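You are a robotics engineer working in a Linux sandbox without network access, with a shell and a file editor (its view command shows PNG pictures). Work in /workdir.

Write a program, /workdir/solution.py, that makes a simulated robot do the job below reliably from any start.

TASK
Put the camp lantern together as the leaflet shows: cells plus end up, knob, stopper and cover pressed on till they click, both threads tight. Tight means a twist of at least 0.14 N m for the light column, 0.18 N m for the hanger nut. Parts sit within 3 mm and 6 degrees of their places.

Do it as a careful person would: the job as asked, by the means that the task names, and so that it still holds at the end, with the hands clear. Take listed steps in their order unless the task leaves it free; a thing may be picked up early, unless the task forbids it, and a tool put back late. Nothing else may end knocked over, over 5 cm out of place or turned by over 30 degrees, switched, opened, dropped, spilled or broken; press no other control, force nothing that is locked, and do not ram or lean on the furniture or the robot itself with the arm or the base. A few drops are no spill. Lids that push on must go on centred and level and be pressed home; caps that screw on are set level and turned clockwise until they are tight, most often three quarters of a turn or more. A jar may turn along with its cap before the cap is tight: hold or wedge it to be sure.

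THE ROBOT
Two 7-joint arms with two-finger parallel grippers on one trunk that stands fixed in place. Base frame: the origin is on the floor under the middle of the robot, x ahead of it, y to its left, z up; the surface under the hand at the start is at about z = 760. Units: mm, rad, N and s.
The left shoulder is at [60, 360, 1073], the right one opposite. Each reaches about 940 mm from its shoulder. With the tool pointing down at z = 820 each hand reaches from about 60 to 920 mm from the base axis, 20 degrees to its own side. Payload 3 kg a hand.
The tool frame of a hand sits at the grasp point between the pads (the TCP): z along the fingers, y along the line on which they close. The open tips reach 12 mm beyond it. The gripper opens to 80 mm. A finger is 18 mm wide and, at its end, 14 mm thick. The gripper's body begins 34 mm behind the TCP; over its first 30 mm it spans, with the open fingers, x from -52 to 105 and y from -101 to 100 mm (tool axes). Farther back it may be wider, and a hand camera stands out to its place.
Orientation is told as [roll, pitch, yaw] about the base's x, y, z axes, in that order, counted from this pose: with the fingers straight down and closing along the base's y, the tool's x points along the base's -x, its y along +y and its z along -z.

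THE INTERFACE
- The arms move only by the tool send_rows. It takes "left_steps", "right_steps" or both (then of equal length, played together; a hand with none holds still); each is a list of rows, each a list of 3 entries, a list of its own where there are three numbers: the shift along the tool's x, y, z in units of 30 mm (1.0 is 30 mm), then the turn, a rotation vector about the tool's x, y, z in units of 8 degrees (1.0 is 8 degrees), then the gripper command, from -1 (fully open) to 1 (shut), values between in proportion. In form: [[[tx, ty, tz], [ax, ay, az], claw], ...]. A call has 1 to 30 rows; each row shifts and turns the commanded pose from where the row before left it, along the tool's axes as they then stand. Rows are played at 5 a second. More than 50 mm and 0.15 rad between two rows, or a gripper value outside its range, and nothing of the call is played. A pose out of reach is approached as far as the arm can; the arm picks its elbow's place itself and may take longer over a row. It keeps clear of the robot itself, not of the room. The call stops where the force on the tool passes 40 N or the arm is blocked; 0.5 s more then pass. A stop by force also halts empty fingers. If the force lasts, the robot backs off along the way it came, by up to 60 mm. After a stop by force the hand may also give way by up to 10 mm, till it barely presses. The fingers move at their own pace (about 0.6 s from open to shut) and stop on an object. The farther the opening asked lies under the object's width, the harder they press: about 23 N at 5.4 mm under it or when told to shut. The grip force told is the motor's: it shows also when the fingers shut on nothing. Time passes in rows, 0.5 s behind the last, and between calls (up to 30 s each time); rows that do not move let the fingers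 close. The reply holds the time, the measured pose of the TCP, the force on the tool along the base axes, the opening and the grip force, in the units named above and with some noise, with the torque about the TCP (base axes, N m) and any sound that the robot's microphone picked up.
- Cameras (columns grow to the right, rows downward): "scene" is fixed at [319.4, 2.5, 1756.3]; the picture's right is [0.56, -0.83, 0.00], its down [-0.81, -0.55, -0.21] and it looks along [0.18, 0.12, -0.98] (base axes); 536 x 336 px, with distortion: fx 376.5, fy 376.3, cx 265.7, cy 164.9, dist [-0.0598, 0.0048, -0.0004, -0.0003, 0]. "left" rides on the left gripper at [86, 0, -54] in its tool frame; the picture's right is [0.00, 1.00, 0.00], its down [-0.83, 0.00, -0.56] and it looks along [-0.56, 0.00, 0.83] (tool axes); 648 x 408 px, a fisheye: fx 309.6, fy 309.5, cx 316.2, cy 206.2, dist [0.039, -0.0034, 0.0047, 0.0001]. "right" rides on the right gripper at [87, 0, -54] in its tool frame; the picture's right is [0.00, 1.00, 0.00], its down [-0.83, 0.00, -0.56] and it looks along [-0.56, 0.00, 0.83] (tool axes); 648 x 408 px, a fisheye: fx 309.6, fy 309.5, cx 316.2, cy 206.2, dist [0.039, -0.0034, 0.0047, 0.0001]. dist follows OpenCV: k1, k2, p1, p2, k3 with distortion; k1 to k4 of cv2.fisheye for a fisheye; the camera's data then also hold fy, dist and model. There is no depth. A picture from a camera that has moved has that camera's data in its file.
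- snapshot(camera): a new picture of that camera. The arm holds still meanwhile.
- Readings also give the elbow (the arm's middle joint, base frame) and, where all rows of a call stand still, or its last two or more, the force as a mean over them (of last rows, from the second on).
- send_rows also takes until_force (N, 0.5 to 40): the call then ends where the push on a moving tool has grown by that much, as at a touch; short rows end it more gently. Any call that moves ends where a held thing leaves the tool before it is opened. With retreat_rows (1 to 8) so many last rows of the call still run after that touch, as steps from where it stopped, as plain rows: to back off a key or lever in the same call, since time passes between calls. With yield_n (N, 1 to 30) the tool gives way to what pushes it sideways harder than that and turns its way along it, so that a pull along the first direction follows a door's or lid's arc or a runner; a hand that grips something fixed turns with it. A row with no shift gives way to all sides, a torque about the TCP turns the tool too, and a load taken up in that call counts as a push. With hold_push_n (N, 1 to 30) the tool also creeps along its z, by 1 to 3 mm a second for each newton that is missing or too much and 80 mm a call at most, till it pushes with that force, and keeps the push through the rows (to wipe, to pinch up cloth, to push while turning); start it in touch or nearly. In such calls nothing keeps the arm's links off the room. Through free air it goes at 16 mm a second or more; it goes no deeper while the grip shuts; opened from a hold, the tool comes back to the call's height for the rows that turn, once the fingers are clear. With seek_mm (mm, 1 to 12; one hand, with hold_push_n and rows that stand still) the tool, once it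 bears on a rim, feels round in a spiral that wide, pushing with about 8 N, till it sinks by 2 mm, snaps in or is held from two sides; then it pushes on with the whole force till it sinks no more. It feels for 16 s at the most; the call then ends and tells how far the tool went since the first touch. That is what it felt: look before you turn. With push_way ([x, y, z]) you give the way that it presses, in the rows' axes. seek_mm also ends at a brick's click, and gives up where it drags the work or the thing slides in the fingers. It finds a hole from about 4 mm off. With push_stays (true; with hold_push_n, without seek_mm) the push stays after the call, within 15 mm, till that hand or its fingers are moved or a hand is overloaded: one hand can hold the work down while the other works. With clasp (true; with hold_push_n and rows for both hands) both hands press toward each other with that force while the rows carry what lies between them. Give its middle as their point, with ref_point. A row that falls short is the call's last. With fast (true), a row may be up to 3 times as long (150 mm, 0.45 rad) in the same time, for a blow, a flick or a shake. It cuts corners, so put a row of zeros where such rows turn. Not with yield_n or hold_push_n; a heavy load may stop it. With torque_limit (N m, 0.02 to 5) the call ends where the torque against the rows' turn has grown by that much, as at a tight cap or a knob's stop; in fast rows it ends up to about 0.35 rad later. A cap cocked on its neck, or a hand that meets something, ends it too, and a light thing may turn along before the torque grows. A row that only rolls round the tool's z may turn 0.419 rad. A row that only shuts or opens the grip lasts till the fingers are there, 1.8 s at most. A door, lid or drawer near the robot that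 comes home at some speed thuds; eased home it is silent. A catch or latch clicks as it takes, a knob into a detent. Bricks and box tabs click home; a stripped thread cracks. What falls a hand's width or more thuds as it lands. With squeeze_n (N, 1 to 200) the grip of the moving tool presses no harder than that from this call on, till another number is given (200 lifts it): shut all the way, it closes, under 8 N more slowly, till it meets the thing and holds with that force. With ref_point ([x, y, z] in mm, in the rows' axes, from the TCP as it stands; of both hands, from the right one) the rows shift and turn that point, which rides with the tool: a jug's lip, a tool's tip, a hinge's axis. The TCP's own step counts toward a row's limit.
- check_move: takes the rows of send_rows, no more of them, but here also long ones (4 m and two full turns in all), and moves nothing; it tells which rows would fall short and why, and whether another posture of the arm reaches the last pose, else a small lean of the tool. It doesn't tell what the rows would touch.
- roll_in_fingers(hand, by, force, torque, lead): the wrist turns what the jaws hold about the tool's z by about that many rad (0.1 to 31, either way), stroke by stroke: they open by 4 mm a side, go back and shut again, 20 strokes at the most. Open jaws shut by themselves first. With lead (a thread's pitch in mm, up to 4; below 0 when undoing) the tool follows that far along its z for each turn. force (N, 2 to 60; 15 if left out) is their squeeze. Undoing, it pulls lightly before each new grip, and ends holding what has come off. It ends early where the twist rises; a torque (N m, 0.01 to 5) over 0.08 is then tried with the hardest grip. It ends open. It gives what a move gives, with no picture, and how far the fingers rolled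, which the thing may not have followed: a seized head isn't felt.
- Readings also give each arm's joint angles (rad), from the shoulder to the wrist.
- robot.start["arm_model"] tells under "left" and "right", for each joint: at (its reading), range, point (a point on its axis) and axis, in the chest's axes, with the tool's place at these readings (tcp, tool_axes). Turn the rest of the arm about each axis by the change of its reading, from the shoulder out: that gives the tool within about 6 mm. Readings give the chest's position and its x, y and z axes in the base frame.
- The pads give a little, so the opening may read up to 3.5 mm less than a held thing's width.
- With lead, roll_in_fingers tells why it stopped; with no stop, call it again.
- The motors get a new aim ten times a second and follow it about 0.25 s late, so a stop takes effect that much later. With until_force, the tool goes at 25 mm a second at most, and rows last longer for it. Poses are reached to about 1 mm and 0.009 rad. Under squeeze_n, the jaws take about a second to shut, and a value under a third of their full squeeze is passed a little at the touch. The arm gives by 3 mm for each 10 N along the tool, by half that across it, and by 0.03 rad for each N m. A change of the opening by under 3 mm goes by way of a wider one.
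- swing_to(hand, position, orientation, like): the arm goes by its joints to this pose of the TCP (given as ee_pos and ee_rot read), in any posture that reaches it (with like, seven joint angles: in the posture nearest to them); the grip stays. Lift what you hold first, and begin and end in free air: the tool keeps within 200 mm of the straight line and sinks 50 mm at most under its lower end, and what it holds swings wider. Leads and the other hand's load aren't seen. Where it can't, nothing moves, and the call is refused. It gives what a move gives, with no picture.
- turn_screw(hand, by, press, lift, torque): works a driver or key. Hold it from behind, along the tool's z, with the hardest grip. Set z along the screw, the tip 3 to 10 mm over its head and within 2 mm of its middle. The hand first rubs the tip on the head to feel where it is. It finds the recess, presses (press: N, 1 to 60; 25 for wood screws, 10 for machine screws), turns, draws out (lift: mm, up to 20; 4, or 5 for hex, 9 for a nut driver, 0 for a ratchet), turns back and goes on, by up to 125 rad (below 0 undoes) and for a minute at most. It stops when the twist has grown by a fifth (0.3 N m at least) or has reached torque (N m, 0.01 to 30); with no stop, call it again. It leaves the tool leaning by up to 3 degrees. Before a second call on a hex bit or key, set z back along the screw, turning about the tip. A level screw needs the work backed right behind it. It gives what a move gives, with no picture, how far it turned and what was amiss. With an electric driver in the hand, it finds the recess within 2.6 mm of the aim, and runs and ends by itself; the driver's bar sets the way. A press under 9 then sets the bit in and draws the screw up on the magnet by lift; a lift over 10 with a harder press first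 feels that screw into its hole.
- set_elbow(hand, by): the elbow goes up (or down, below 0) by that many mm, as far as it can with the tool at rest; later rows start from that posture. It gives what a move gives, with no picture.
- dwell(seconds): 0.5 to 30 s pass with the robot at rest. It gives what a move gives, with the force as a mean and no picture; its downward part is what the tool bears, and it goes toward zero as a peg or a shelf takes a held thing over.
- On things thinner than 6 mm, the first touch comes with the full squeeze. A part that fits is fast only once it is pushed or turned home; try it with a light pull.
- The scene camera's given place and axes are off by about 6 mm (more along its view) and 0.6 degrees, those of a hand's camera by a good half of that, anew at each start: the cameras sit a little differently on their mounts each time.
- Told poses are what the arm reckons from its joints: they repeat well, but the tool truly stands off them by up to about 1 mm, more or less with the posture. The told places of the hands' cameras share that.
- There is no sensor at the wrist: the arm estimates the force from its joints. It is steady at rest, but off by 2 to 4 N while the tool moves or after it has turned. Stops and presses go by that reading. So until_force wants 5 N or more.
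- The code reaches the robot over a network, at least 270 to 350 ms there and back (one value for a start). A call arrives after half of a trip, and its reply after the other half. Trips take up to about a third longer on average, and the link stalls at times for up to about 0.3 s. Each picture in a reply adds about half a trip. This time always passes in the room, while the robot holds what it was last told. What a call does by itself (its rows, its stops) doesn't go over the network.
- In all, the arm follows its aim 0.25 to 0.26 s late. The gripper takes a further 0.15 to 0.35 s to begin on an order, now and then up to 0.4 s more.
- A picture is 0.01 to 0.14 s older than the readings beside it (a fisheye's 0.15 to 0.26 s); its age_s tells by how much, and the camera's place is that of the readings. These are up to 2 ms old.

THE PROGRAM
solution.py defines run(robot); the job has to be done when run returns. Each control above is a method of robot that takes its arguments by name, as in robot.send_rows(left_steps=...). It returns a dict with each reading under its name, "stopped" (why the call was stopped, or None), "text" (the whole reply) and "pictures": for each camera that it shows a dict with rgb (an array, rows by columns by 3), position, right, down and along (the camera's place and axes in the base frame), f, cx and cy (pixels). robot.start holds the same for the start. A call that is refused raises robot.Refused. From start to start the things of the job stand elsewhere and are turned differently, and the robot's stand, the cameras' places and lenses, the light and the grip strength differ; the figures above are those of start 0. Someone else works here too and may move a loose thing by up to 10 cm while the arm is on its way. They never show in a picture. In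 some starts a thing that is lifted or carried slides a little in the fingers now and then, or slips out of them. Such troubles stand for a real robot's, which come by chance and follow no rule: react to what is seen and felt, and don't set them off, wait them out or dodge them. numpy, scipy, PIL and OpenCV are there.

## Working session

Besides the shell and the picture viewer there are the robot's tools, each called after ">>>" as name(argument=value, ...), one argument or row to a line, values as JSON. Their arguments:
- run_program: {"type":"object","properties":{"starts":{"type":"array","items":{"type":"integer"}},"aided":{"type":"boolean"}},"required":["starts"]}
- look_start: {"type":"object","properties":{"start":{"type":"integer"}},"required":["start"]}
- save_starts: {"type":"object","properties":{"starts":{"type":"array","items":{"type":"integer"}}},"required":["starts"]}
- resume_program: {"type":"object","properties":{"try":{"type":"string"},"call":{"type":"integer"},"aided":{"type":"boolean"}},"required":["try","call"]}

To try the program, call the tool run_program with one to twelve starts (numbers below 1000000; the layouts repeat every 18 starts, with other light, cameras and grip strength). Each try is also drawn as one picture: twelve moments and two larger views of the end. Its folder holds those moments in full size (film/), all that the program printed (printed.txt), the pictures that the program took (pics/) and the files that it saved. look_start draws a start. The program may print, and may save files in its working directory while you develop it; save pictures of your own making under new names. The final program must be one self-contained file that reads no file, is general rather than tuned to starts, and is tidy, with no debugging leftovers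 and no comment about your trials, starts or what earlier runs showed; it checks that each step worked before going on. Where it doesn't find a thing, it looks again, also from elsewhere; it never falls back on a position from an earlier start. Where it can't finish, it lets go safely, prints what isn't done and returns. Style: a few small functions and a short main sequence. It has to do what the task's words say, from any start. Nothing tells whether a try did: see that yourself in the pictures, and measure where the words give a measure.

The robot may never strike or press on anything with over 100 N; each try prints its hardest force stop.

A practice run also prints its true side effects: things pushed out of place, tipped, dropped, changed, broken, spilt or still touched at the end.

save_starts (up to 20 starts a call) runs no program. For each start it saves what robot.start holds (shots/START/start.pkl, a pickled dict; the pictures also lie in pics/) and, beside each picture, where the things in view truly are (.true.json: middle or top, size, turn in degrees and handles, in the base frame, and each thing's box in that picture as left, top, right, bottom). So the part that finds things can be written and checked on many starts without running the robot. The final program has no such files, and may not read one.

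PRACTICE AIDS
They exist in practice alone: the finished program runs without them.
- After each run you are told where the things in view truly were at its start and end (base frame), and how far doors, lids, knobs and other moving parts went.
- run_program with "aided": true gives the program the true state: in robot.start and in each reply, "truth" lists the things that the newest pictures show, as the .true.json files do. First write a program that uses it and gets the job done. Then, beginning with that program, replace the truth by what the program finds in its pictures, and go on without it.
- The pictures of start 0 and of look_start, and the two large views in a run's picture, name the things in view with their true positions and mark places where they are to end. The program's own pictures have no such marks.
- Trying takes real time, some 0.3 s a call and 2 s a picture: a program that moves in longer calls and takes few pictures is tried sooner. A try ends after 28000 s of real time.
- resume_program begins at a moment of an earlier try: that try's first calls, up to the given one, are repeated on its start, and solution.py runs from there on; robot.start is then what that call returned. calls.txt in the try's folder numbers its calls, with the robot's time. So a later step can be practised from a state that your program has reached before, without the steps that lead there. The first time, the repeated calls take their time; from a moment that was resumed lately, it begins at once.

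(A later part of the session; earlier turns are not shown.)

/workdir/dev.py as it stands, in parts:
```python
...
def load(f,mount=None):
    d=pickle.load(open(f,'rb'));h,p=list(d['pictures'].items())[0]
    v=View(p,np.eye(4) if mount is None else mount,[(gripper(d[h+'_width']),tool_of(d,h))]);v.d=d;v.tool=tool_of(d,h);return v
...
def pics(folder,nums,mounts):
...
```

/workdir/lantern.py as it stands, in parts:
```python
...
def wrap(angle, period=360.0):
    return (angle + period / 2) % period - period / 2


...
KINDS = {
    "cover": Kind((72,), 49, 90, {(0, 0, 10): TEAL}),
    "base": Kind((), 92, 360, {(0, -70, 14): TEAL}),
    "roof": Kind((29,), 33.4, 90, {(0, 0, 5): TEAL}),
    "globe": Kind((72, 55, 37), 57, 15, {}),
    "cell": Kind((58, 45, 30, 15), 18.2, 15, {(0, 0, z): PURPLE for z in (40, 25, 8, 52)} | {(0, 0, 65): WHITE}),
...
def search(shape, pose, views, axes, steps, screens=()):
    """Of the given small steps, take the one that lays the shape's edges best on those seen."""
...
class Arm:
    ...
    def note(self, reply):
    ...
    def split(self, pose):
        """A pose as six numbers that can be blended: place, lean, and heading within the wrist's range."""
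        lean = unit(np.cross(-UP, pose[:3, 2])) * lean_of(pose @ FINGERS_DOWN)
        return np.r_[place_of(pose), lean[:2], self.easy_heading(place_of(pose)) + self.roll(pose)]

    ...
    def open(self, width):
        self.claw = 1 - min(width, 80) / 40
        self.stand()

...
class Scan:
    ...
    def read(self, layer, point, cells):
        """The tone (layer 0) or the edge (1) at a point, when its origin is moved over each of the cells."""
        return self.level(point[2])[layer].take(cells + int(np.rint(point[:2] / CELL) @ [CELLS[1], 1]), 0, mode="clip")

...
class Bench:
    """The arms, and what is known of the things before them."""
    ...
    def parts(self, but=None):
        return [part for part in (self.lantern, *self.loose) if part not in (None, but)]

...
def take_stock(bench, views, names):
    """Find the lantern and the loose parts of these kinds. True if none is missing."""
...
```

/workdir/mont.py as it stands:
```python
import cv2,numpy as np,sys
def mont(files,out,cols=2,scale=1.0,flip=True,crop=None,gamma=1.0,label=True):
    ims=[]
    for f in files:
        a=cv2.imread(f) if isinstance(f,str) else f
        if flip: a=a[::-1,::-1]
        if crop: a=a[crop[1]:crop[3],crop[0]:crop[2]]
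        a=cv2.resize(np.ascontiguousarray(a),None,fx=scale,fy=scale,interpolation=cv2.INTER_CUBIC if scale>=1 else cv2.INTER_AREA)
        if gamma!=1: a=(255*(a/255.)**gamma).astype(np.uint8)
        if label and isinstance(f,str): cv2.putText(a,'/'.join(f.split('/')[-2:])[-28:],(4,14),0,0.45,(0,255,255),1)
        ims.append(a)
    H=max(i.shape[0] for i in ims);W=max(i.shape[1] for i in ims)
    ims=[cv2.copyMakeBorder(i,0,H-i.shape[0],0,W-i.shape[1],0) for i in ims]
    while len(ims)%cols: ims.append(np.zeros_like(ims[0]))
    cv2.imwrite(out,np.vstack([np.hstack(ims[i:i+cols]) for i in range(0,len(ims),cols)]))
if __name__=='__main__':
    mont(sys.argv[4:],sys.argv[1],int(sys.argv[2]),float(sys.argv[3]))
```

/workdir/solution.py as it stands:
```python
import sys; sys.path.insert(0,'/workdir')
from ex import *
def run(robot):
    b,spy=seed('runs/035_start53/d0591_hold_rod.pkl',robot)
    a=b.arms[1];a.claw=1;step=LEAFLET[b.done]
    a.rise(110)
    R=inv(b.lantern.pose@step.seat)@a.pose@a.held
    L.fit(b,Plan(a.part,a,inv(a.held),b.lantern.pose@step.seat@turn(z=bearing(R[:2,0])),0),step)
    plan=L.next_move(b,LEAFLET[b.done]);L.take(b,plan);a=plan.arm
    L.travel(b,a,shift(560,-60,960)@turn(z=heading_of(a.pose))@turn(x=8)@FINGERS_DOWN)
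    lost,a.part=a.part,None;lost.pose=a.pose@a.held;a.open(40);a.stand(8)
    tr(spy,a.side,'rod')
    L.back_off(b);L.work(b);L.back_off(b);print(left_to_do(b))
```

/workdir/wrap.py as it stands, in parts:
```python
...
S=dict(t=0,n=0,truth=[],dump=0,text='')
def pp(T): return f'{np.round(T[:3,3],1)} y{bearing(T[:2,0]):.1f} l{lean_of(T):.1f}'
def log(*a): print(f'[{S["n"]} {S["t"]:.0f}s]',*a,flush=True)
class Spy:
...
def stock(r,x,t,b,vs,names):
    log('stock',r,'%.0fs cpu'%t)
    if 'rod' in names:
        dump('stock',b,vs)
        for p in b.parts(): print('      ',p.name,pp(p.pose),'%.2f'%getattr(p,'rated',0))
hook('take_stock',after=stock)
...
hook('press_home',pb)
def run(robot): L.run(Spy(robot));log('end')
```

View /workdir/v/a.png

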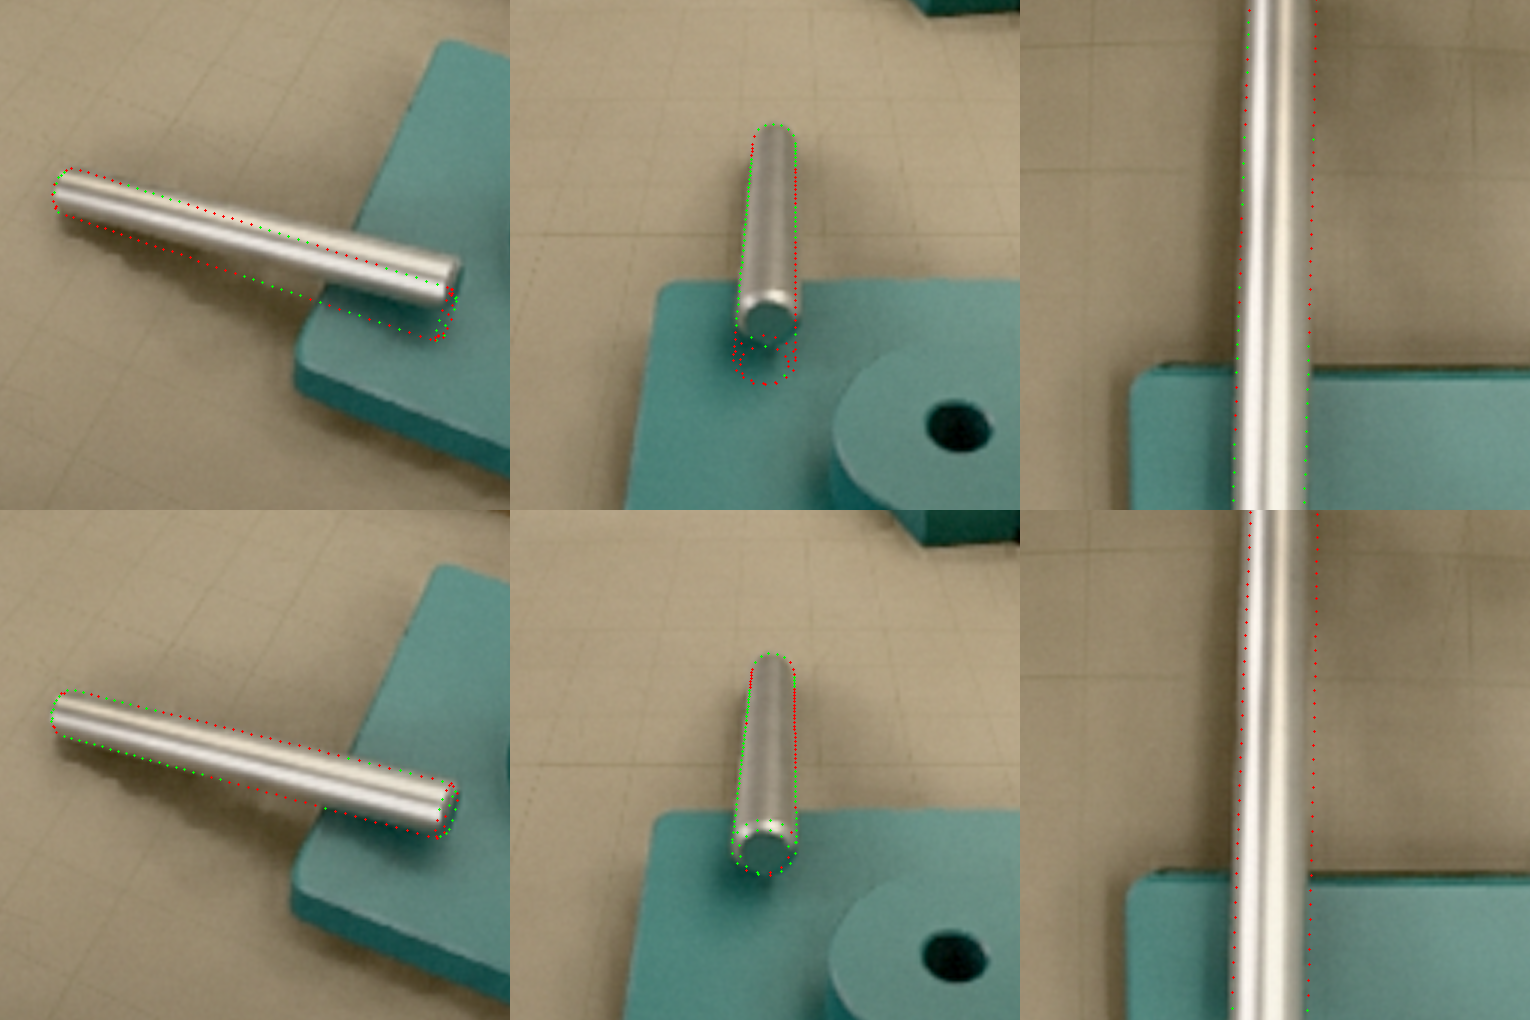

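```bash
cd /workdir; free -g | head -2; df -h /workdir | tail -1; python - <<'EOF'
s=open('/workdir/wrap.py').read()
s=s.replace("""def log(*a): print(f'[{S["n"]} {S["t"]:.0f}s]',*a,flush=True)""","""def note(*a):
    with open('log.txt','a') as f: print(*a,file=f)
def log(*a): note(f'[{S["n"]} {S["t"]:.0f}s]',*a)
class Enough(Exception): pass
def said(*a):
    print(f'[{S["n"]} {S["t"]:.0f}s]',*a,flush=True);log(*a)
    S['troubles']=S.get('troubles',0)+str(a[0]).startswith('Trouble')
    if S['troubles']>=S.get('most',4): raise Enough
L.print=said""")
s=s.replace("for p in b.parts(): print('      '","for p in b.parts(): note('      '")
s=s.replace("def run(robot): L.run(Spy(robot));log('end')","""def run(robot):
    try: L.run(Spy(robot))
    except Enough: print('given up')
    log('end','cpu %.0f'%time.process_time())""")
open('/workdir/wrap.py','w').write(s)
EOF
printf "import sys; sys.path.insert(0,'/workdir')\nfrom wrap import run\n" > solution.py; python -c "import solution"; du -sh runs; cp -r src src_bak3
```

```text
               total        used        free      shared  buff/cache   available
Mem:               3           0           3           0           0           3
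/dev/vda        252G  6.4G   75G   8% /
4.9G	runs
```

```bash
cd /workdir; free -m; cat > t18.py <<'EOF'
from dev import *
import time,resource
F='runs/047_start56';M=pickle.load(open('m56.pkl','rb'))
vs=pics(F,[4,6,9,11,15,18,20,23],M);b=Bench(FakeRobot)
print(resource.getrusage(resource.RUSAGE_SELF).ru_maxrss//1024)
import cProfile,pstats
pr=cProfile.Profile();pr.enable();take_stock(b,vs,KINDS);pr.disable()
print(resource.getrusage(resource.RUSAGE_SELF).ru_maxrss//1024)
pstats.Stats(pr).sort_stats('cumtime').print_stats(22)
EOF
python t18.py | cut -c1-150 | grep -v '^$'
```

```text
               total        used        free      shared  buff/cache   available
Mem:            3984         351        3292          13         573        3633
Swap:              0           0           0
110
452
         10486084 function calls (10464620 primitive calls) in 64.274 seconds
   Ordered by: cumulative time
   List reduced from 331 to 22 due to restriction <22>
   ncalls  tottime  percall  cumtime  percall filename:lineno(function)
        1    0.001    0.001   64.278   64.278 /workdir/lantern.py:1124(take_stock)
       10    0.001    0.000   62.944    6.294 /workdir/lantern.py:790(find)
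       12    2.153    0.179   35.152    2.929 /workdir/lantern.py:765(guesses)
       54    0.001    0.000   23.324    0.432 /workdir/lantern.py:795(rate)
       54    0.004    0.000   20.740    0.384 /workdir/lantern.py:654(locate)
     5834    0.859    0.000   19.865    0.003 /workdir/lantern.py:329(mark_edges)
     1332    0.052    0.000   18.809    0.014 /workdir/lantern.py:754(colour_fit)
     5716    1.976    0.000   15.481    0.003 {built-in method builtins.sum}
      552    0.113    0.000   15.170    0.027 /workdir/lantern.py:759(outline_fit)
     1456    4.736    0.003   14.960    0.010 /workdir/lantern.py:678(likeness)
   372606   14.753    0.000   14.753    0.000 {method 'reduce' of 'numpy.ufunc' objects}
    28300    1.646    0.000   14.257    0.001 /workdir/lantern.py:750(read)
      154    2.514    0.016   13.917    0.090 /workdir/lantern.py:377(search)
    27396    1.122    0.000   12.152    0.000 /workdir/lantern.py:763(<genexpr>)
     6114    0.444    0.000    9.512    0.002 /workdir/lantern.py:311(shows)
     6386    2.887    0.000    8.041    0.001 /workdir/lantern.py:241(edges)
    51027    4.060    0.000    7.912    0.000 /workdir/lantern.py:226(screened)
      228    0.007    0.000    7.043    0.031 /workdir/lantern.py:779(rating)
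       54    0.056    0.001    6.722    0.124 /workdir/lantern.py:398(refine)
    28308    6.352    0.000    6.352    0.000 {method 'take' of 'numpy.ndarray' objects}
    28300    2.073    0.000    6.259    0.000 /workdir/lantern.py:734(level)
```

>>> run_program(
  starts=[54,55,74,57,58,59,61,62,63,64,65,66],
  aided=true,
)

```text
start 54: the program ran to its end; ended at 1421 s after 756 calls; force stops 0; side effects: none; picture: runs/052_start54/film.png
truly, at the start (base frame, mm): lantern base middle [544.0, 52.0, 785.0], turned 82.0 degrees; purple cell middle [591.0, 382.0, 799.0], turned 165.0 degrees; purple cell middle [552.0, 357.0, 799.0], turned 157.0 degrees; purple cell middle [592.0, 271.0, 799.0], turned -90.0 degrees; purple cell middle [608.0, 153.0, 799.0], turned 41.0 degrees; frosted globe middle [329.0, -90.0, 803.0], turned -124.0 degrees; guard rod middle [592.0, -33.0, 808.0], turned -90.0 degrees; guard rod middle [592.0, -71.0, 808.0], turned -90.0 degrees; guard rod middle [592.0, -109.0, 808.0], turned -90.0 degrees; guard rod middle [592.0, -147.0, 808.0], turned -90.0 degrees; lantern roof middle [446.0, -85.0, 778.0], turned 85.0 degrees; dimmer knob middle [310.0, -158.0, 768.0], turned -175.0 degrees; port stopper middle [387.0, 134.0, 776.0], turned -153.0 degrees; battery cover middle [439.0, 353.0, 802.0], turned 149.0 degrees; light column middle [432.0, 53.0, 813.0], turned -177.0 degrees; hanger nut middle [377.0, 80.0, 783.0], turned -66.0 degrees
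truly, at the end (base frame, mm): lantern base middle [544.0, 51.0, 785.0], turned 81.0 degrees; frosted globe middle [528.0, 54.0, 891.0], turned -119.0 degrees; guard rod middle [501.0, 92.0, 885.0], turned -51.0 degrees; guard rod middle [490.0, 27.0, 885.0], turned -141.0 degrees; guard rod middle [555.0, 16.0, 885.0], turned -40.0 degrees; lantern roof middle [528.0, 54.0, 933.0], turned 169.0 degrees; dimmer knob middle [587.0, 23.0, 796.0], turned 41.0 degrees; battery cover middle [528.0, 54.0, 832.0], turned -99.0 degrees; hanger nut middle [528.0, 54.0, 962.0], turned -122.0 degrees; vernier calliper middle [569.0, 552.0, 763.0], turned -90.0 degrees; calliper slide middle [581.0, 599.0, 764.0], slid to -0.0 (shut 0.0, open 100.0)
truly, parts that move: calliper slide slides from 0 (shut) to 100 (open) mm: -0 at the start, -0 to -0 on the way, -0 at the end
[175 347s] Trouble: the cell has left the fingers.
[329 630s] Trouble: the column has left the fingers.
[517 973s] Trouble: the left hand was stopped on its way.
[756 1421s] The lantern is put together.

start 55: the program ran to its end; ended at 883 s after 450 calls; force stops 0; side effects: none; picture: runs/052_start55/film.png
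truly, at the start (base frame, mm): lantern base middle [691.0, 59.0, 785.0], turned 117.0 degrees; purple cell middle [692.0, 347.0, 799.0], turned -90.0 degrees; purple cell middle [692.0, 309.0, 799.0], turned -90.0 degrees; purple cell middle [692.0, 271.0, 799.0], turned -90.0 degrees; purple cell middle [760.0, 161.0, 793.0], turned -78.0 degrees; frosted globe middle [603.0, 209.0, 803.0], turned -120.0 degrees; guard rod middle [692.0, -33.0, 808.0], turned -90.0 degrees; guard rod middle [692.0, -71.0, 808.0], turned -90.0 degrees; guard rod middle [692.0, -109.0, 808.0], turned -90.0 degrees; guard rod middle [692.0, -147.0, 808.0], turned -90.0 degrees; lantern roof middle [543.0, 89.0, 778.0], turned -69.0 degrees; dimmer knob middle [538.0, -201.0, 774.0], turned -105.0 degrees; port stopper middle [458.0, -37.0, 776.0], turned 62.0 degrees; battery cover middle [578.0, 377.0, 802.0], turned 42.0 degrees; light column middle [405.0, 119.0, 807.0], turned 42.0 degrees; hanger nut middle [452.0, 65.0, 783.0], turned 12.0 degrees
truly, at the end (base frame, mm): lantern base middle [686.0, 52.0, 785.0], turned 90.0 degrees; frosted globe middle [710.0, 126.0, 794.0], turned -90.0 degrees; guard rod middle [692.0, -33.0, 808.0], turned -90.0 degrees; guard rod middle [692.0, -71.0, 808.0], turned -90.0 degrees; guard rod middle [692.0, -109.0, 808.0], turned -90.0 degrees; guard rod middle [692.0, -147.0, 808.0], turned -90.0 degrees; lantern roof middle [543.0, 89.0, 778.0], turned -68.0 degrees; battery cover middle [670.0, 52.0, 833.0], turned -180.0 degrees; light column middle [670.0, 52.0, 908.0], turned -16.0 degrees; hanger nut middle [452.0, 65.0, 783.0], turned 12.0 degrees; beige kit board middle [582.0, 100.0, 771.0], turned -90.0 degrees; vernier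 calliper middle [668.0, 552.0, 763.0], turned -90.0 degrees
[356 647s] Trouble: the globe has left the fingers.
[392 748s] Trouble: the globe is not where it was seen.
[421 800s] Trouble: there is no way to fit the globe.
[450 882s] Trouble: there is no way to fit the globe.
given up

start 74: the program ran to its end; ended at 1359 s after 717 calls; force stops 0; side effects: none; picture: runs/052_start74/film.png
truly, at the start (base frame, mm): lantern base middle [775.0, -32.0, 785.0], turned 88.0 degrees; purple cell middle [772.0, 234.0, 799.0], turned 72.0 degrees; purple cell middle [792.0, 159.0, 799.0], turned -90.0 degrees; purple cell middle [792.0, 121.0, 799.0], turned -90.0 degrees; purple cell middle [734.0, -133.0, 799.0], turned -5.0 degrees; frosted globe middle [551.0, -45.0, 803.0], turned -4.0 degrees; guard rod middle [792.0, -183.0, 808.0], turned -90.0 degrees; guard rod middle [792.0, -221.0, 808.0], turned -90.0 degrees; guard rod middle [792.0, -259.0, 808.0], turned -90.0 degrees; guard rod middle [792.0, -297.0, 808.0], turned -90.0 degrees; lantern roof middle [675.0, -307.0, 778.0], turned 99.0 degrees; dimmer knob middle [723.0, -216.0, 774.0], turned -46.0 degrees; port stopper middle [543.0, -119.0, 776.0], turned -107.0 degrees; battery cover middle [672.0, 229.0, 802.0], turned 92.0 degrees; light column middle [686.0, 101.0, 813.0], turned 22.0 degrees; hanger nut middle [553.0, -245.0, 783.0], turned 178.0 degrees
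truly, at the end (base frame, mm): lantern base middle [692.0, -33.0, 785.0], turned 48.0 degrees; frosted globe middle [679.0, -22.0, 891.0], turned -61.0 degrees; guard rod middle [682.0, -69.0, 885.0], turned -116.0 degrees; guard rod middle [633.0, -24.0, 885.0], turned 171.0 degrees; guard rod middle [706.0, -104.0, 797.0], turned -150.0 degrees; guard rod middle [678.0, 24.0, 885.0], turned 137.0 degrees; lantern roof middle [675.0, -306.0, 778.0], turned 99.0 degrees; port stopper middle [741.0, -49.0, 792.0], turned 48.0 degrees; battery cover middle [680.0, -23.0, 832.0], turned -133.0 degrees; light column middle [680.0, -23.0, 907.0], turned -6.0 degrees; hanger nut middle [553.0, -245.0, 783.0], turned 178.0 degrees; cross screwdriver middle [854.0, -435.0, 771.0], turned 3.0 degrees; flat screwdriver middle [859.0, -485.0, 771.0], turned -2.0 degrees; beige kit board middle [682.0, -50.0, 771.0], turned -90.0 degrees; magnetic bit handle middle [844.0, -535.0, 771.0], turned 1.0 degrees; cross bit middle [890.0, -74.0, 766.0], turned -92.0 degrees
[452 794s] Trouble: the globe has left the fingers.
[556 997s] Trouble: the rod has left the fingers.
[592 1089s] Trouble: the rod is not where it was seen.
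[717 1359s] Trouble: the roof has left the fingers.
given up

start 57: the program ran to its end; ended at 885 s after 390 calls; force stops 0; side effects: none; picture: runs/052_start57/film.png
truly, at the start (base frame, mm): lantern base middle [601.0, 95.0, 785.0], turned 8.0 degrees; purple cell middle [642.0, 347.0, 799.0], turned -90.0 degrees; purple cell middle [642.0, 309.0, 799.0], turned -90.0 degrees; purple cell middle [686.0, 234.0, 799.0], turned 135.0 degrees; purple cell middle [727.0, 102.0, 778.0], turned 113.0 degrees; frosted globe middle [364.0, 54.0, 802.0], turned -156.0 degrees; guard rod middle [642.0, -33.0, 808.0], turned -90.0 degrees; guard rod middle [642.0, -71.0, 808.0], turned -90.0 degrees; guard rod middle [642.0, -109.0, 808.0], turned -90.0 degrees; guard rod middle [642.0, -147.0, 808.0], turned -90.0 degrees; lantern roof middle [508.0, -219.0, 778.0], turned -90.0 degrees; dimmer knob middle [397.0, -122.0, 774.0], turned 2.0 degrees; port stopper middle [544.0, -2.0, 776.0], turned -78.0 degrees; battery cover middle [500.0, 357.0, 802.0], turned 94.0 degrees; light column middle [463.0, -16.0, 813.0], turned -110.0 degrees; hanger nut middle [561.0, -78.0, 783.0], turned 166.0 degrees
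truly, at the end (base frame, mm): lantern base middle [602.0, 96.0, 785.0], turned 8.0 degrees; purple cell middle [582.0, 88.0, 805.0], turned 174.0 degrees; purple cell middle [575.0, 129.0, 805.0], turned 9.0 degrees; purple cell middle [617.0, 136.0, 805.0], turned -7.0 degrees; purple cell middle [727.0, 102.0, 778.0], turned 113.0 degrees; frosted globe middle [364.0, 54.0, 802.0], turned -156.0 degrees; guard rod middle [642.0, -33.0, 808.0], turned -90.0 degrees; guard rod middle [642.0, -71.0, 808.0], turned -90.0 degrees; guard rod middle [642.0, -109.0, 808.0], turned -90.0 degrees; guard rod middle [642.0, -147.0, 808.0], turned -90.0 degrees; lantern roof middle [508.0, -219.0, 778.0], turned -90.0 degrees; dimmer knob middle [587.0, 46.0, 796.0], turned -75.0 degrees; port stopper middle [630.0, 52.0, 792.0], turned 8.0 degrees; battery cover middle [500.0, 357.0, 802.0], turned 94.0 degrees; light column middle [463.0, -16.0, 813.0], turned -110.0 degrees; hanger nut middle [561.0, -78.0, 783.0], turned 166.0 degrees
[193 365s] Trouble: the right hand was stopped on its way.
[232 469s] Trouble: the cell is not where it was seen.
[311 662s] Trouble: no cell is in sight.
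[390 884s] Trouble: no cell is in sight.
given up

start 58: the program ran to its end; ended at 1121 s after 635 calls; force stops 0; side effects: none; picture: runs/052_start58/film.png
truly, at the start (base frame, mm): lantern base middle [695.0, 100.0, 785.0], turned 85.0 degrees; purple cell middle [701.0, 388.0, 799.0], turned -92.0 degrees; purple cell middle [700.0, 350.0, 799.0], turned -92.0 degrees; purple cell middle [699.0, 312.0, 799.0], turned -92.0 degrees; purple cell middle [697.0, 274.0, 799.0], turned -92.0 degrees; frosted globe middle [446.0, 276.0, 803.0], turned -163.0 degrees; guard rod middle [688.0, 8.0, 808.0], turned -92.0 degrees; guard rod middle [687.0, -30.0, 808.0], turned -92.0 degrees; guard rod middle [686.0, -68.0, 808.0], turned -92.0 degrees; guard rod middle [685.0, -106.0, 808.0], turned -92.0 degrees; lantern roof middle [611.0, -99.0, 778.0], turned 174.0 degrees; dimmer knob middle [461.0, 191.0, 774.0], turned -149.0 degrees; port stopper middle [435.0, -45.0, 776.0], turned -52.0 degrees; battery cover middle [506.0, 415.0, 802.0], turned -140.0 degrees; light column middle [536.0, 173.0, 813.0], turned -60.0 degrees; hanger nut middle [527.0, -156.0, 783.0], turned -76.0 degrees
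truly, at the end (base frame, mm): lantern base middle [691.0, 102.0, 785.0], turned 84.0 degrees; frosted globe middle [675.0, 103.0, 891.0], turned -155.0 degrees; guard rod middle [646.0, 140.0, 885.0], turned -99.0 degrees; guard rod middle [639.0, 74.0, 885.0], turned 68.0 degrees; guard rod middle [704.0, 67.0, 885.0], turned -52.0 degrees; lantern roof middle [675.0, 104.0, 933.0], turned -99.0 degrees; dimmer knob middle [736.0, 76.0, 796.0], turned -109.0 degrees; battery cover middle [675.0, 104.0, 832.0], turned 84.0 degrees; hanger nut middle [675.0, 104.0, 962.0], turned 132.0 degrees
[635 1121s] The lantern is put together.

start 59: the program ran to its end; ended at 1263 s after 694 calls; force stops 0; side effects: none; picture: runs/052_start59/film.png
truly, at the start (base frame, mm): lantern base middle [787.0, -38.0, 785.0], turned 159.0 degrees; purple cell middle [792.0, 247.0, 799.0], turned -90.0 degrees; purple cell middle [792.0, 209.0, 799.0], turned -90.0 degrees; purple cell middle [792.0, 171.0, 799.0], turned -90.0 degrees; purple cell middle [792.0, 133.0, 799.0], turned -90.0 degrees; frosted globe middle [509.0, -155.0, 801.0], turned 49.0 degrees; guard rod middle [792.0, -133.0, 808.0], turned -90.0 degrees; guard rod middle [792.0, -171.0, 808.0], turned -90.0 degrees; guard rod middle [792.0, -209.0, 808.0], turned -90.0 degrees; guard rod middle [792.0, -247.0, 808.0], turned -90.0 degrees; lantern roof middle [585.0, -289.0, 778.0], turned -15.0 degrees; dimmer knob middle [721.0, -218.0, 774.0], turned -72.0 degrees; port stopper middle [681.0, -135.0, 776.0], turned 98.0 degrees; battery cover middle [620.0, 271.0, 802.0], turned 70.0 degrees; light column middle [578.0, -60.0, 813.0], turned -56.0 degrees; hanger nut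 middle [707.0, -290.0, 783.0], turned -76.0 degrees
truly, at the end (base frame, mm): lantern base middle [646.0, 13.0, 785.0], turned 122.0 degrees; frosted globe middle [632.0, 5.0, 891.0], turned 142.0 degrees; guard rod middle [643.0, 50.0, 885.0], turned -36.0 degrees; guard rod middle [678.0, -6.0, 885.0], turned -42.0 degrees; guard rod middle [621.0, -41.0, 885.0], turned -118.0 degrees; guard rod middle [587.0, 16.0, 885.0], turned -168.0 degrees; lantern roof middle [632.0, 5.0, 933.0], turned -60.0 degrees; dimmer knob middle [697.0, 19.0, 796.0], turned -21.0 degrees; port stopper middle [674.0, 57.0, 792.0], turned 121.0 degrees; battery cover middle [632.0, 5.0, 832.0], turned 31.0 degrees; light column middle [632.0, 5.0, 908.0], turned -9.0 degrees; hanger nut middle [632.0, 5.0, 962.0], turned -81.0 degrees
[67 167s] Trouble: the lantern is not where it was seen.
[694 1263s] The lantern is put together.

start 61: the program ran to its end; ended at 1369 s after 743 calls; force stops 0; side effects: none; picture: runs/052_start61/film.png
truly, at the start (base frame, mm): lantern base middle [601.0, 124.0, 785.0], turned -172.0 degrees; purple cell middle [642.0, 397.0, 799.0], turned -90.0 degrees; purple cell middle [642.0, 359.0, 799.0], turned -90.0 degrees; purple cell middle [642.0, 321.0, 799.0], turned -90.0 degrees; purple cell middle [623.0, 223.0, 799.0], turned -150.0 degrees; frosted globe middle [489.0, 50.0, 803.0], turned -76.0 degrees; guard rod middle [642.0, 17.0, 808.0], turned -90.0 degrees; guard rod middle [642.0, -21.0, 808.0], turned -90.0 degrees; guard rod middle [642.0, -59.0, 808.0], turned -90.0 degrees; guard rod middle [642.0, -97.0, 808.0], turned -90.0 degrees; lantern roof middle [495.0, -80.0, 778.0], turned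 134.0 degrees; dimmer knob middle [398.0, 85.0, 774.0], turned -141.0 degrees; port stopper middle [347.0, 184.0, 770.0], turned 160.0 degrees; battery cover middle [471.0, 467.0, 802.0], turned 114.0 degrees; light column middle [555.0, 259.0, 813.0], turned 25.0 degrees; hanger nut middle [477.0, 176.0, 783.0], turned -121.0 degrees
truly, at the end (base frame, mm): lantern base middle [601.0, 123.0, 785.0], turned -173.0 degrees; frosted globe middle [602.0, 107.0, 891.0], turned 30.0 degrees; guard rod middle [566.0, 136.0, 885.0], turned 98.0 degrees; guard rod middle [632.0, 143.0, 885.0], turned -99.0 degrees; guard rod middle [639.0, 78.0, 885.0], turned -51.0 degrees; guard rod middle [574.0, 70.0, 885.0], turned -114.0 degrees; lantern roof middle [603.0, 107.0, 933.0], turned -175.0 degrees; dimmer knob middle [617.0, 172.0, 796.0], turned -162.0 degrees; port stopper middle [573.0, 167.0, 792.0], turned 6.0 degrees; battery cover middle [603.0, 107.0, 832.0], turned 6.0 degrees; light column middle [603.0, 107.0, 908.0], turned 71.0 degrees; hanger nut middle [603.0, 107.0, 962.0], turned -122.0 degrees
[93 211s] Trouble: the left hand was stopped on its way.
[127 303s] Trouble: the left hand was stopped on its way.
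[743 1369s] The lantern is put together.

start 62: the program ran to its end; ended at 1307 s after 740 calls; force stops 0; side effects: none; picture: runs/052_start62/film.png
truly, at the start (base frame, mm): lantern base middle [574.0, 15.0, 785.0], turned 6.0 degrees; purple cell middle [546.0, 313.0, 799.0], turned -88.0 degrees; purple cell middle [592.0, 259.0, 799.0], turned -90.0 degrees; purple cell middle [592.0, 221.0, 799.0], turned -90.0 degrees; purple cell middle [597.0, 151.0, 799.0], turned 83.0 degrees; frosted globe middle [522.0, 152.0, 803.0], turned -38.0 degrees; guard rod middle [592.0, -83.0, 808.0], turned -90.0 degrees; guard rod middle [592.0, -121.0, 808.0], turned -90.0 degrees; guard rod middle [592.0, -159.0, 808.0], turned -90.0 degrees; guard rod middle [592.0, -197.0, 808.0], turned -90.0 degrees; lantern roof middle [476.0, -124.0, 778.0], turned -104.0 degrees; dimmer knob middle [335.0, -81.0, 774.0], turned 172.0 degrees; port stopper middle [448.0, -28.0, 776.0], turned 110.0 degrees; battery cover middle [430.0, 288.0, 802.0], turned 127.0 degrees; light column middle [476.0, 61.0, 813.0], turned 171.0 degrees; hanger nut middle [409.0, -257.0, 783.0], turned 47.0 degrees
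truly, at the end (base frame, mm): lantern base middle [573.0, 16.0, 785.0], turned 3.0 degrees; frosted globe middle [572.0, 32.0, 891.0], turned 65.0 degrees; guard rod middle [538.0, 63.0, 885.0], turned -10.0 degrees; guard rod middle [604.0, 66.0, 885.0], turned -133.0 degrees; guard rod middle [541.0, -3.0, 885.0], turned -163.0 degrees; guard rod middle [607.0, 0.0, 885.0], turned 52.0 degrees; lantern roof middle [573.0, 32.0, 933.0], turned -91.0 degrees; dimmer knob middle [553.0, -32.0, 796.0], turned 91.0 degrees; port stopper middle [597.0, -30.0, 792.0], turned -177.0 degrees; battery cover middle [572.0, 32.0, 832.0], turned -88.0 degrees; light column middle [572.0, 32.0, 908.0], turned -171.0 degrees; hanger nut middle [572.0, 32.0, 962.0], turned -111.0 degrees; calliper slide middle [580.0, 549.0, 764.0], slid to -0.0 (shut 0.0, open 100.0); vernier calliper middle [568.0, 502.0, 763.0], turned -90.0 degrees; screw test block middle [630.0, -550.0, 770.0], turned -84.0 degrees
truly, parts that move: calliper slide slides from 0 (shut) to 100 (open) mm: -0 at the start, -0 to -0 on the way, -0 at the end
[61 151s] Trouble: the fingers found no knob.
[90 204s] Trouble: there is no way to fit the knob.
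[740 1307s] The lantern is put together.

start 63: the program ran to its end; ended at 1133 s after 645 calls; force stops 0; side effects: none; picture: runs/052_start63/film.png
truly, at the start (base frame, mm): lantern base middle [697.0, -29.0, 785.0], turned -37.0 degrees; purple cell middle [692.0, 247.0, 799.0], turned -90.0 degrees; purple cell middle [692.0, 209.0, 799.0], turned -90.0 degrees; purple cell middle [692.0, 171.0, 799.0], turned -90.0 degrees; purple cell middle [692.0, 133.0, 799.0], turned -90.0 degrees; frosted globe middle [591.0, 166.0, 803.0], turned -99.0 degrees; guard rod middle [692.0, -133.0, 808.0], turned -90.0 degrees; guard rod middle [692.0, -171.0, 808.0], turned -90.0 degrees; guard rod middle [692.0, -209.0, 808.0], turned -90.0 degrees; guard rod middle [692.0, -247.0, 808.0], turned -90.0 degrees; lantern roof middle [462.0, -237.0, 778.0], turned -116.0 degrees; dimmer knob middle [571.0, -124.0, 774.0], turned 160.0 degrees; port stopper middle [432.0, -134.0, 776.0], turned -141.0 degrees; battery cover middle [482.0, 260.0, 802.0], turned 152.0 degrees; light column middle [492.0, -94.0, 813.0], turned 132.0 degrees; hanger nut middle [571.0, -304.0, 783.0], turned 75.0 degrees
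truly, at the end (base frame, mm): lantern base middle [693.0, -22.0, 785.0], turned -74.0 degrees; frosted globe middle [708.0, -18.0, 891.0], turned 6.0 degrees; guard rod middle [731.0, 23.0, 885.0], turned -150.0 degrees; guard rod middle [686.0, -58.0, 885.0], turned -29.0 degrees; guard rod middle [667.0, 5.0, 885.0], turned 118.0 degrees; guard rod middle [749.0, -40.0, 885.0], turned -16.0 degrees; lantern roof middle [708.0, -17.0, 933.0], turned -76.0 degrees; dimmer knob middle [642.0, -14.0, 796.0], turned -20.0 degrees; port stopper middle [654.0, -56.0, 792.0], turned 106.0 degrees; battery cover middle [708.0, -18.0, 832.0], turned 16.0 degrees; light column middle [708.0, -18.0, 908.0], turned -17.0 degrees; hanger nut middle [708.0, -18.0, 962.0], turned 160.0 degrees
[645 1133s] The lantern is put together.

start 64: the program ran to its end; ended at 1106 s after 625 calls; force stops 0; side effects: none; picture: runs/052_start64/film.png
truly, at the start (base frame, mm): lantern base middle [691.0, -4.0, 785.0], turned -91.0 degrees; purple cell middle [746.0, 282.0, 799.0], turned -179.0 degrees; purple cell middle [751.0, 204.0, 799.0], turned -91.0 degrees; purple cell middle [750.0, 166.0, 799.0], turned -91.0 degrees; purple cell middle [693.0, 74.0, 799.0], turned -111.0 degrees; frosted globe middle [457.0, -131.0, 801.0], turned 162.0 degrees; guard rod middle [745.0, -138.0, 808.0], turned -91.0 degrees; guard rod middle [745.0, -176.0, 808.0], turned -91.0 degrees; guard rod middle [744.0, -214.0, 808.0], turned -91.0 degrees; guard rod middle [743.0, -252.0, 808.0], turned -91.0 degrees; lantern roof middle [646.0, -285.0, 778.0], turned 140.0 degrees; dimmer knob middle [529.0, 8.0, 774.0], turned 87.0 degrees; port stopper middle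 [537.0, -72.0, 776.0], turned -179.0 degrees; battery cover middle [587.0, 247.0, 802.0], turned -41.0 degrees; light column middle [633.0, -163.0, 813.0], turned -37.0 degrees; hanger nut middle [550.0, -176.0, 783.0], turned 28.0 degrees
truly, at the end (base frame, mm): lantern base middle [690.0, -4.0, 785.0], turned -92.0 degrees; frosted globe middle [706.0, -4.0, 891.0], turned 176.0 degrees; guard rod middle [672.0, -36.0, 885.0], turned -109.0 degrees; guard rod middle [675.0, 30.0, 885.0], turned 148.0 degrees; guard rod middle [741.0, 27.0, 885.0], turned 11.0 degrees; guard rod middle [737.0, -39.0, 885.0], turned -34.0 degrees; lantern roof middle [706.0, -4.0, 933.0], turned -95.0 degrees; dimmer knob middle [644.0, 20.0, 796.0], turned -156.0 degrees; port stopper middle [642.0, -24.0, 792.0], turned -92.0 degrees; battery cover middle [706.0, -4.0, 832.0], turned -93.0 degrees; light column middle [706.0, -4.0, 908.0], turned 89.0 degrees; hanger nut middle [706.0, -4.0, 962.0], turned 83.0 degrees
[625 1106s] The lantern is put together.

start 65: the program ran to its end; ended at 1097 s after 626 calls; force stops 0; side effects: none; picture: runs/052_start65/film.png
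truly, at the start (base frame, mm): lantern base middle [737.0, 59.0, 785.0], turned -66.0 degrees; purple cell middle [742.0, 297.0, 799.0], turned -90.0 degrees; purple cell middle [742.0, 259.0, 799.0], turned -90.0 degrees; purple cell middle [742.0, 221.0, 799.0], turned -90.0 degrees; purple cell middle [742.0, 183.0, 799.0], turned -90.0 degrees; frosted globe middle [519.0, -55.0, 803.0], turned 150.0 degrees; guard rod middle [742.0, -83.0, 808.0], turned -90.0 degrees; guard rod middle [742.0, -121.0, 808.0], turned -90.0 degrees; guard rod middle [742.0, -159.0, 808.0], turned -90.0 degrees; guard rod middle [742.0, -197.0, 808.0], turned -90.0 degrees; lantern roof middle [665.0, -233.0, 778.0], turned 173.0 degrees; dimmer knob middle [614.0, -30.0, 774.0], turned -101.0 degrees; port stopper middle [540.0, 70.0, 776.0], turned -134.0 degrees; battery cover middle [539.0, 332.0, 802.0], turned -125.0 degrees; light column middle [635.0, 335.0, 813.0], turned 107.0 degrees; hanger nut middle [548.0, -213.0, 783.0], turned -113.0 degrees
truly, at the end (base frame, mm): lantern base middle [701.0, 75.0, 785.0], turned -79.0 degrees; frosted globe middle [716.0, 77.0, 891.0], turned -84.0 degrees; guard rod middle [755.0, 51.0, 885.0], turned -79.0 degrees; guard rod middle [690.0, 39.0, 885.0], turned -65.0 degrees; guard rod middle [678.0, 104.0, 885.0], turned 146.0 degrees; lantern roof middle [716.0, 78.0, 933.0], turned -81.0 degrees; dimmer knob middle [651.0, 87.0, 796.0], turned -142.0 degrees; port stopper middle [659.0, 44.0, 792.0], turned -79.0 degrees; battery cover middle [717.0, 78.0, 832.0], turned -170.0 degrees; hanger nut middle [717.0, 78.0, 962.0], turned 54.0 degrees
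[626 1097s] The lantern is put together.

start 66: the program ran to its end; ended at 1214 s after 665 calls; force stops 0; side effects: none; picture: runs/052_start66/film.png
truly, at the start (base frame, mm): lantern base middle [824.0, -59.0, 785.0], turned -5.0 degrees; purple cell middle [759.0, 223.0, 799.0], turned -30.0 degrees; purple cell middle [792.0, 159.0, 799.0], turned -90.0 degrees; purple cell middle [792.0, 121.0, 799.0], turned -90.0 degrees; purple cell middle [792.0, 83.0, 799.0], turned -90.0 degrees; frosted globe middle [538.0, -95.0, 803.0], turned -71.0 degrees; guard rod middle [792.0, -183.0, 808.0], turned -90.0 degrees; guard rod middle [792.0, -221.0, 808.0], turned -90.0 degrees; guard rod middle [792.0, -259.0, 808.0], turned -90.0 degrees; guard rod middle [792.0, -297.0, 808.0], turned -90.0 degrees; lantern roof middle [684.0, -218.0, 778.0], turned -143.0 degrees; dimmer knob middle [546.0, -218.0, 774.0], turned 162.0 degrees; port stopper middle [505.0, -34.0, 770.0], turned -147.0 degrees; battery cover middle [560.0, 211.0, 802.0], turned 163.0 degrees; light column middle [506.0, 36.0, 807.0], turned -38.0 degrees; hanger nut middle [698.0, -362.0, 783.0], turned -21.0 degrees
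truly, at the end (base frame, mm): lantern base middle [693.0, -68.0, 785.0], turned -30.0 degrees; purple cell middle [730.0, -46.0, 805.0], turned -12.0 degrees; purple cell middle [694.0, -25.0, 805.0], turned 164.0 degrees; purple cell middle [672.0, -61.0, 805.0], turned -150.0 degrees; purple cell middle [708.0, -82.0, 805.0], turned -149.0 degrees; frosted globe middle [701.0, -53.0, 891.0], turned -177.0 degrees; guard rod middle [713.0, -99.0, 885.0], turned -45.0 degrees; guard rod middle [656.0, -65.0, 885.0], turned -150.0 degrees; guard rod middle [690.0, -9.0, 885.0], turned 150.0 degrees; lantern roof middle [702.0, -54.0, 933.0], turned -122.0 degrees; dimmer knob middle [650.0, -97.0, 796.0], turned 178.0 degrees; port stopper middle [688.0, -119.0, 792.0], turned 150.0 degrees; battery cover middle [701.0, -54.0, 832.0], turned 149.0 degrees; light column middle [701.0, -54.0, 908.0], turned -40.0 degrees; hanger nut middle [701.0, -54.0, 962.0], turned 104.0 degrees
[248 467s] Trouble: the fingers found no cover.
[665 1214s] The lantern is put together.
```

```bash
cd /workdir; awk 'NR%6==0' /tmp/mon.txt | cut -c1-80; pkill -f 'while true' ; for s in 54 55 74; do echo "#### $s"; grep -B5 -A0 "left the fingers" runs/052_start$s/log.txt | cut -c1-170; done; echo; echo slides; for d in runs/052_*; do grep "hold " $d/log.txt | python -c "
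import sys,re
for l in sys.stdin:
    v=[float(x) for x in re.search(r'moved \[([^\]]*)\]',l)[1].split()];t=[float(x) for x in re.search(r'turn \[([^\]]*)\]',l)[1].split()]
    if abs(v[2])>2 or abs(v[0])>3.5 or abs(t[1])>3: print('$d'[-2:],l.strip()[:170])
"; done
```

```text
19:29 Mem: 3984 1682 2129 13 405 2302 1.35 0.81 0.52 2/185 10572
19:35 Mem: 3984 2610 822 13 790 1374 2.46 2.35 1.34 4/188 11755
19:41 Mem: 3984 2927 501 13 798 1057 1.66 1.60 1.29 2/189 11794
19:47 Mem: 3984 3598 201 13 427 386 2.20 1.44 1.27 6/189 11835
19:53 Mem: 3984 3385 156 13 688 599 1.81 1.86 1.55 5/183 11890
19:59 Mem: 3984 820 2838 13 572 3164 0.43 1.15 1.35 2/140 12030
#### 54
[164 328s]   track [528.1  54.8 765.5] y81.9 l0.0 moved [ 0.1 -0.2  0.1 -0.   0.  -0. ] sup 0.76 | err [-0.   0.6 -0.5] yaw 82.0 tilt 0
[164 328s]   inspect cell height -0.1 ev 0.17 sup 0.65 | err [ 0.3  1.6 -1.1] yaw -27.0 tilt 0
[164 328s] === step 3 cell: cell [551.3 357.2 766. ] y0.0 l0.0 left tilt 0 -> [504.4  37.  771.5] y-98.1 l0.0 cost 0.0 (0s)
[170 338s]   measure cell [550.9 357.9 765.7] y0.0 l0.0 moved [-0.5  0.7 -0.3 -0.  -0.   0. ] ev 0.22 | err [-1.1  0.9 -0.8] yaw 157.0 tilt 0
[173 343s]   feel 9 free short [-0.1  0.1 -0.3] F [-0.3  0.5  0.6]
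[175 347s] Trouble: the cell has left the fingers.
--
[318 611s]   track [527.6  55.  765.8] y81.8 l0.0 moved [-0.2 -0.1  0.8 -0.   0.  -0. ] sup 0.73 | err [-0.6  0.8 -0.2] yaw 82.0 tilt 0
[318 611s]   inspect cover height 0.0 ev 0.32 sup 0.85 | err [-0.4  1.  -0.3] yaw -98.0 tilt 0
[318 611s] === step 7 column: column [ 353.6 -192.5  766. ] y2.9 l0.0 left tilt 0 -> [527.6  55.  860.1] y-68.2 l0.0 cost 0.5 (0s)
[324 621s]   measure column [ 352.9 -192.5  765.9] y2.9 l0.0 moved [-0.8 -0.  -0.1 -0.   0.  -0. ] ev 0.25 | err [-0.1  1.5 -0.3] yaw -172.0 tilt 0
[327 627s]   feel 9 free short [ 0.  -0.7 -0.3] F [-2.3  1.7  1.4]
[329 630s] Trouble: the column has left the fingers.
#### 55
[344 624s] === step 8 globe: globe [603.9 208.9 766. ] y0.1 l0.0 left tilt 0 -> [670.9  52.6 855.8] y14.9 l0.1 cost 0.7 (0s)
[350 635s]   measure globe [604.1 208.9 766. ] y0.1 l0.0 moved [ 0.2 -0.  -0.   0.   0.   0. ] ev 0.28 | err [ 1.1 -0.1 -0. ] yaw -120.0 tilt 0
[353 640s]   feel 9 free short [ 0.3 -0.5 -0.2] F [ 0.2 -2.9  0.2]
[356 647s]    HEARD thud
[356 647s]    STOPPED stopped in row 13 (left hand): the held thing left the tool; the commanded pose is now the measured one
[356 647s] Trouble: the globe has left the fingers.
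#### 74
[439 766s]   inspect column height -0.2 ev 0.27 sup 0.85 | err [-0.4  0.5  0. ] yaw -6.0 tilt 0
[439 766s] === step 8 globe: globe [ 564.2 -325.5  765.9] y0.1 l0.0 right tilt 0 -> [679.7 -22.4 855.2] y-27.7 l0.1 cost 1.5 (0s)
[446 782s]   measure globe [ 565.3 -325.2  765.6] y0.1 l0.0 moved [ 1.1  0.3 -0.3 -0.   0.  -0. ] ev 0.28 | err [ 0.3 -1.2 -0.4] yaw -4.0 tilt 0
[449 787s]   feel 9 free short [ 0.4  0.4 -0. ] F [ 0.  -0.1 -0.1]
[452 794s]    STOPPED stopped in row 13 (right hand): the held thing left the tool; the commanded pose is now the measured one
[452 794s] Trouble: the globe has left the fingers.
--
[544 974s] === step 10 rod: rod [ 792.8 -259.3  766. ] y0.0 l0.0 right tilt 0 -> [633.  -25.2 841.8] y-102.6 l0.0 cost 1.0 (0s)
[550 985s]   measure rod [ 792.5 -260.2  765.8] y0.0 l0.0 moved [-0.3 -0.9 -0.2  0.   0.   0. ] ev 0.32 | err [ 0.5 -1.2  0.3] yaw -90.0 tilt 0
[553 990s]   feel 9 free short [ 0.3 -0.4 -0.1] F [-0.3 -0.8  0.9]
[556 997s]    HEARD thud
[556 997s]    STOPPED stopped in row 16 (right hand): the held thing left the tool; the commanded pose is now the measured one
[556 997s] Trouble: the rod has left the fingers.
--
[705 1336s]   inspect rod height 0.1 ev 0.27 sup 0.80 | err [ 0.2 -2.2 -0.1] yaw -116.0 tilt 0
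[705 1336s] === step 12 rod: roof [ 675.4 -307.8  766. ] y9.4 l0.0 right tilt 0 -> [ 600.8 -147.8  766. ] y0.0 l0.0 cost 16.0 (3s)
[711 1350s]   measure roof [ 675.3 -308.2  765.5] y9.4 l0.0 moved [-0.1 -0.4 -0.5  0.  -0.   0. ] ev 0.32 | err [ 0.3 -1.2  0. ] yaw 99.0 tilt 0
[714 1354s]   feel 9 free short [-0.5  0.5  0.3] F [ 0.  -2.2  0.3]
[717 1359s]    STOPPED stopped in row 2 (right hand): the held thing left the tool; the commanded pose is now the measured one
[717 1359s] Trouble: the roof has left the fingers.

slides
57 [95 205s]   hold stopper tip moved [-0.1  0.   0.1] turn [-0.  5.  0.] sup 0.40 w 19.1 | err [-0.2 -0.5 -1.3] yaw 7.0 tilt 0
59 [140 322s]   hold stopper tip moved [-1.4 -0.1  0. ] turn [ 0. -4.  0.] sup 0.44 w 19.4 | err [ 1.4  0.7 -0.8] yaw 128.0 tilt 0
62 [167 386s]   hold stopper tip moved [ 2.  -0.1 -1.2] turn [ 0.  5. -0.] sup 0.55 w 19.2 | err [-0.   1.9  0.8] yaw -174.0 tilt 0
63 [119 247s]   hold stopper tip moved [-1.1  0.  -0.7] turn [-0.  -3.1  0. ] sup 0.46 w 19.2 | err [-1.2  1.5  0.9] yaw 144.0 tilt 0
63 [123 252s]   hold stopper tip moved [ 2.5 -0.1 -0.9] turn [0. 7. 0.] sup 0.51 w 19.2 | err [-1.2  1.   1.5] yaw 143.0 tilt 3
64 [542 958s]   hold nut tip moved [ 1.9 -0.1 -3. ] turn [-0.  -0.4 -0. ] sup 0.65 w 26.6 | err [ 1.6 -0.   3.1] yaw 147.0 tilt 0
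66 [585 1076s]   hold nut tip moved [ 1.4 -0.3 -3.1] turn [ 0.  -1.5 -0. ] sup 0.59 w 27.1 | err [ 1.  -0.4  4.2] yaw 156.0 tilt 0
```

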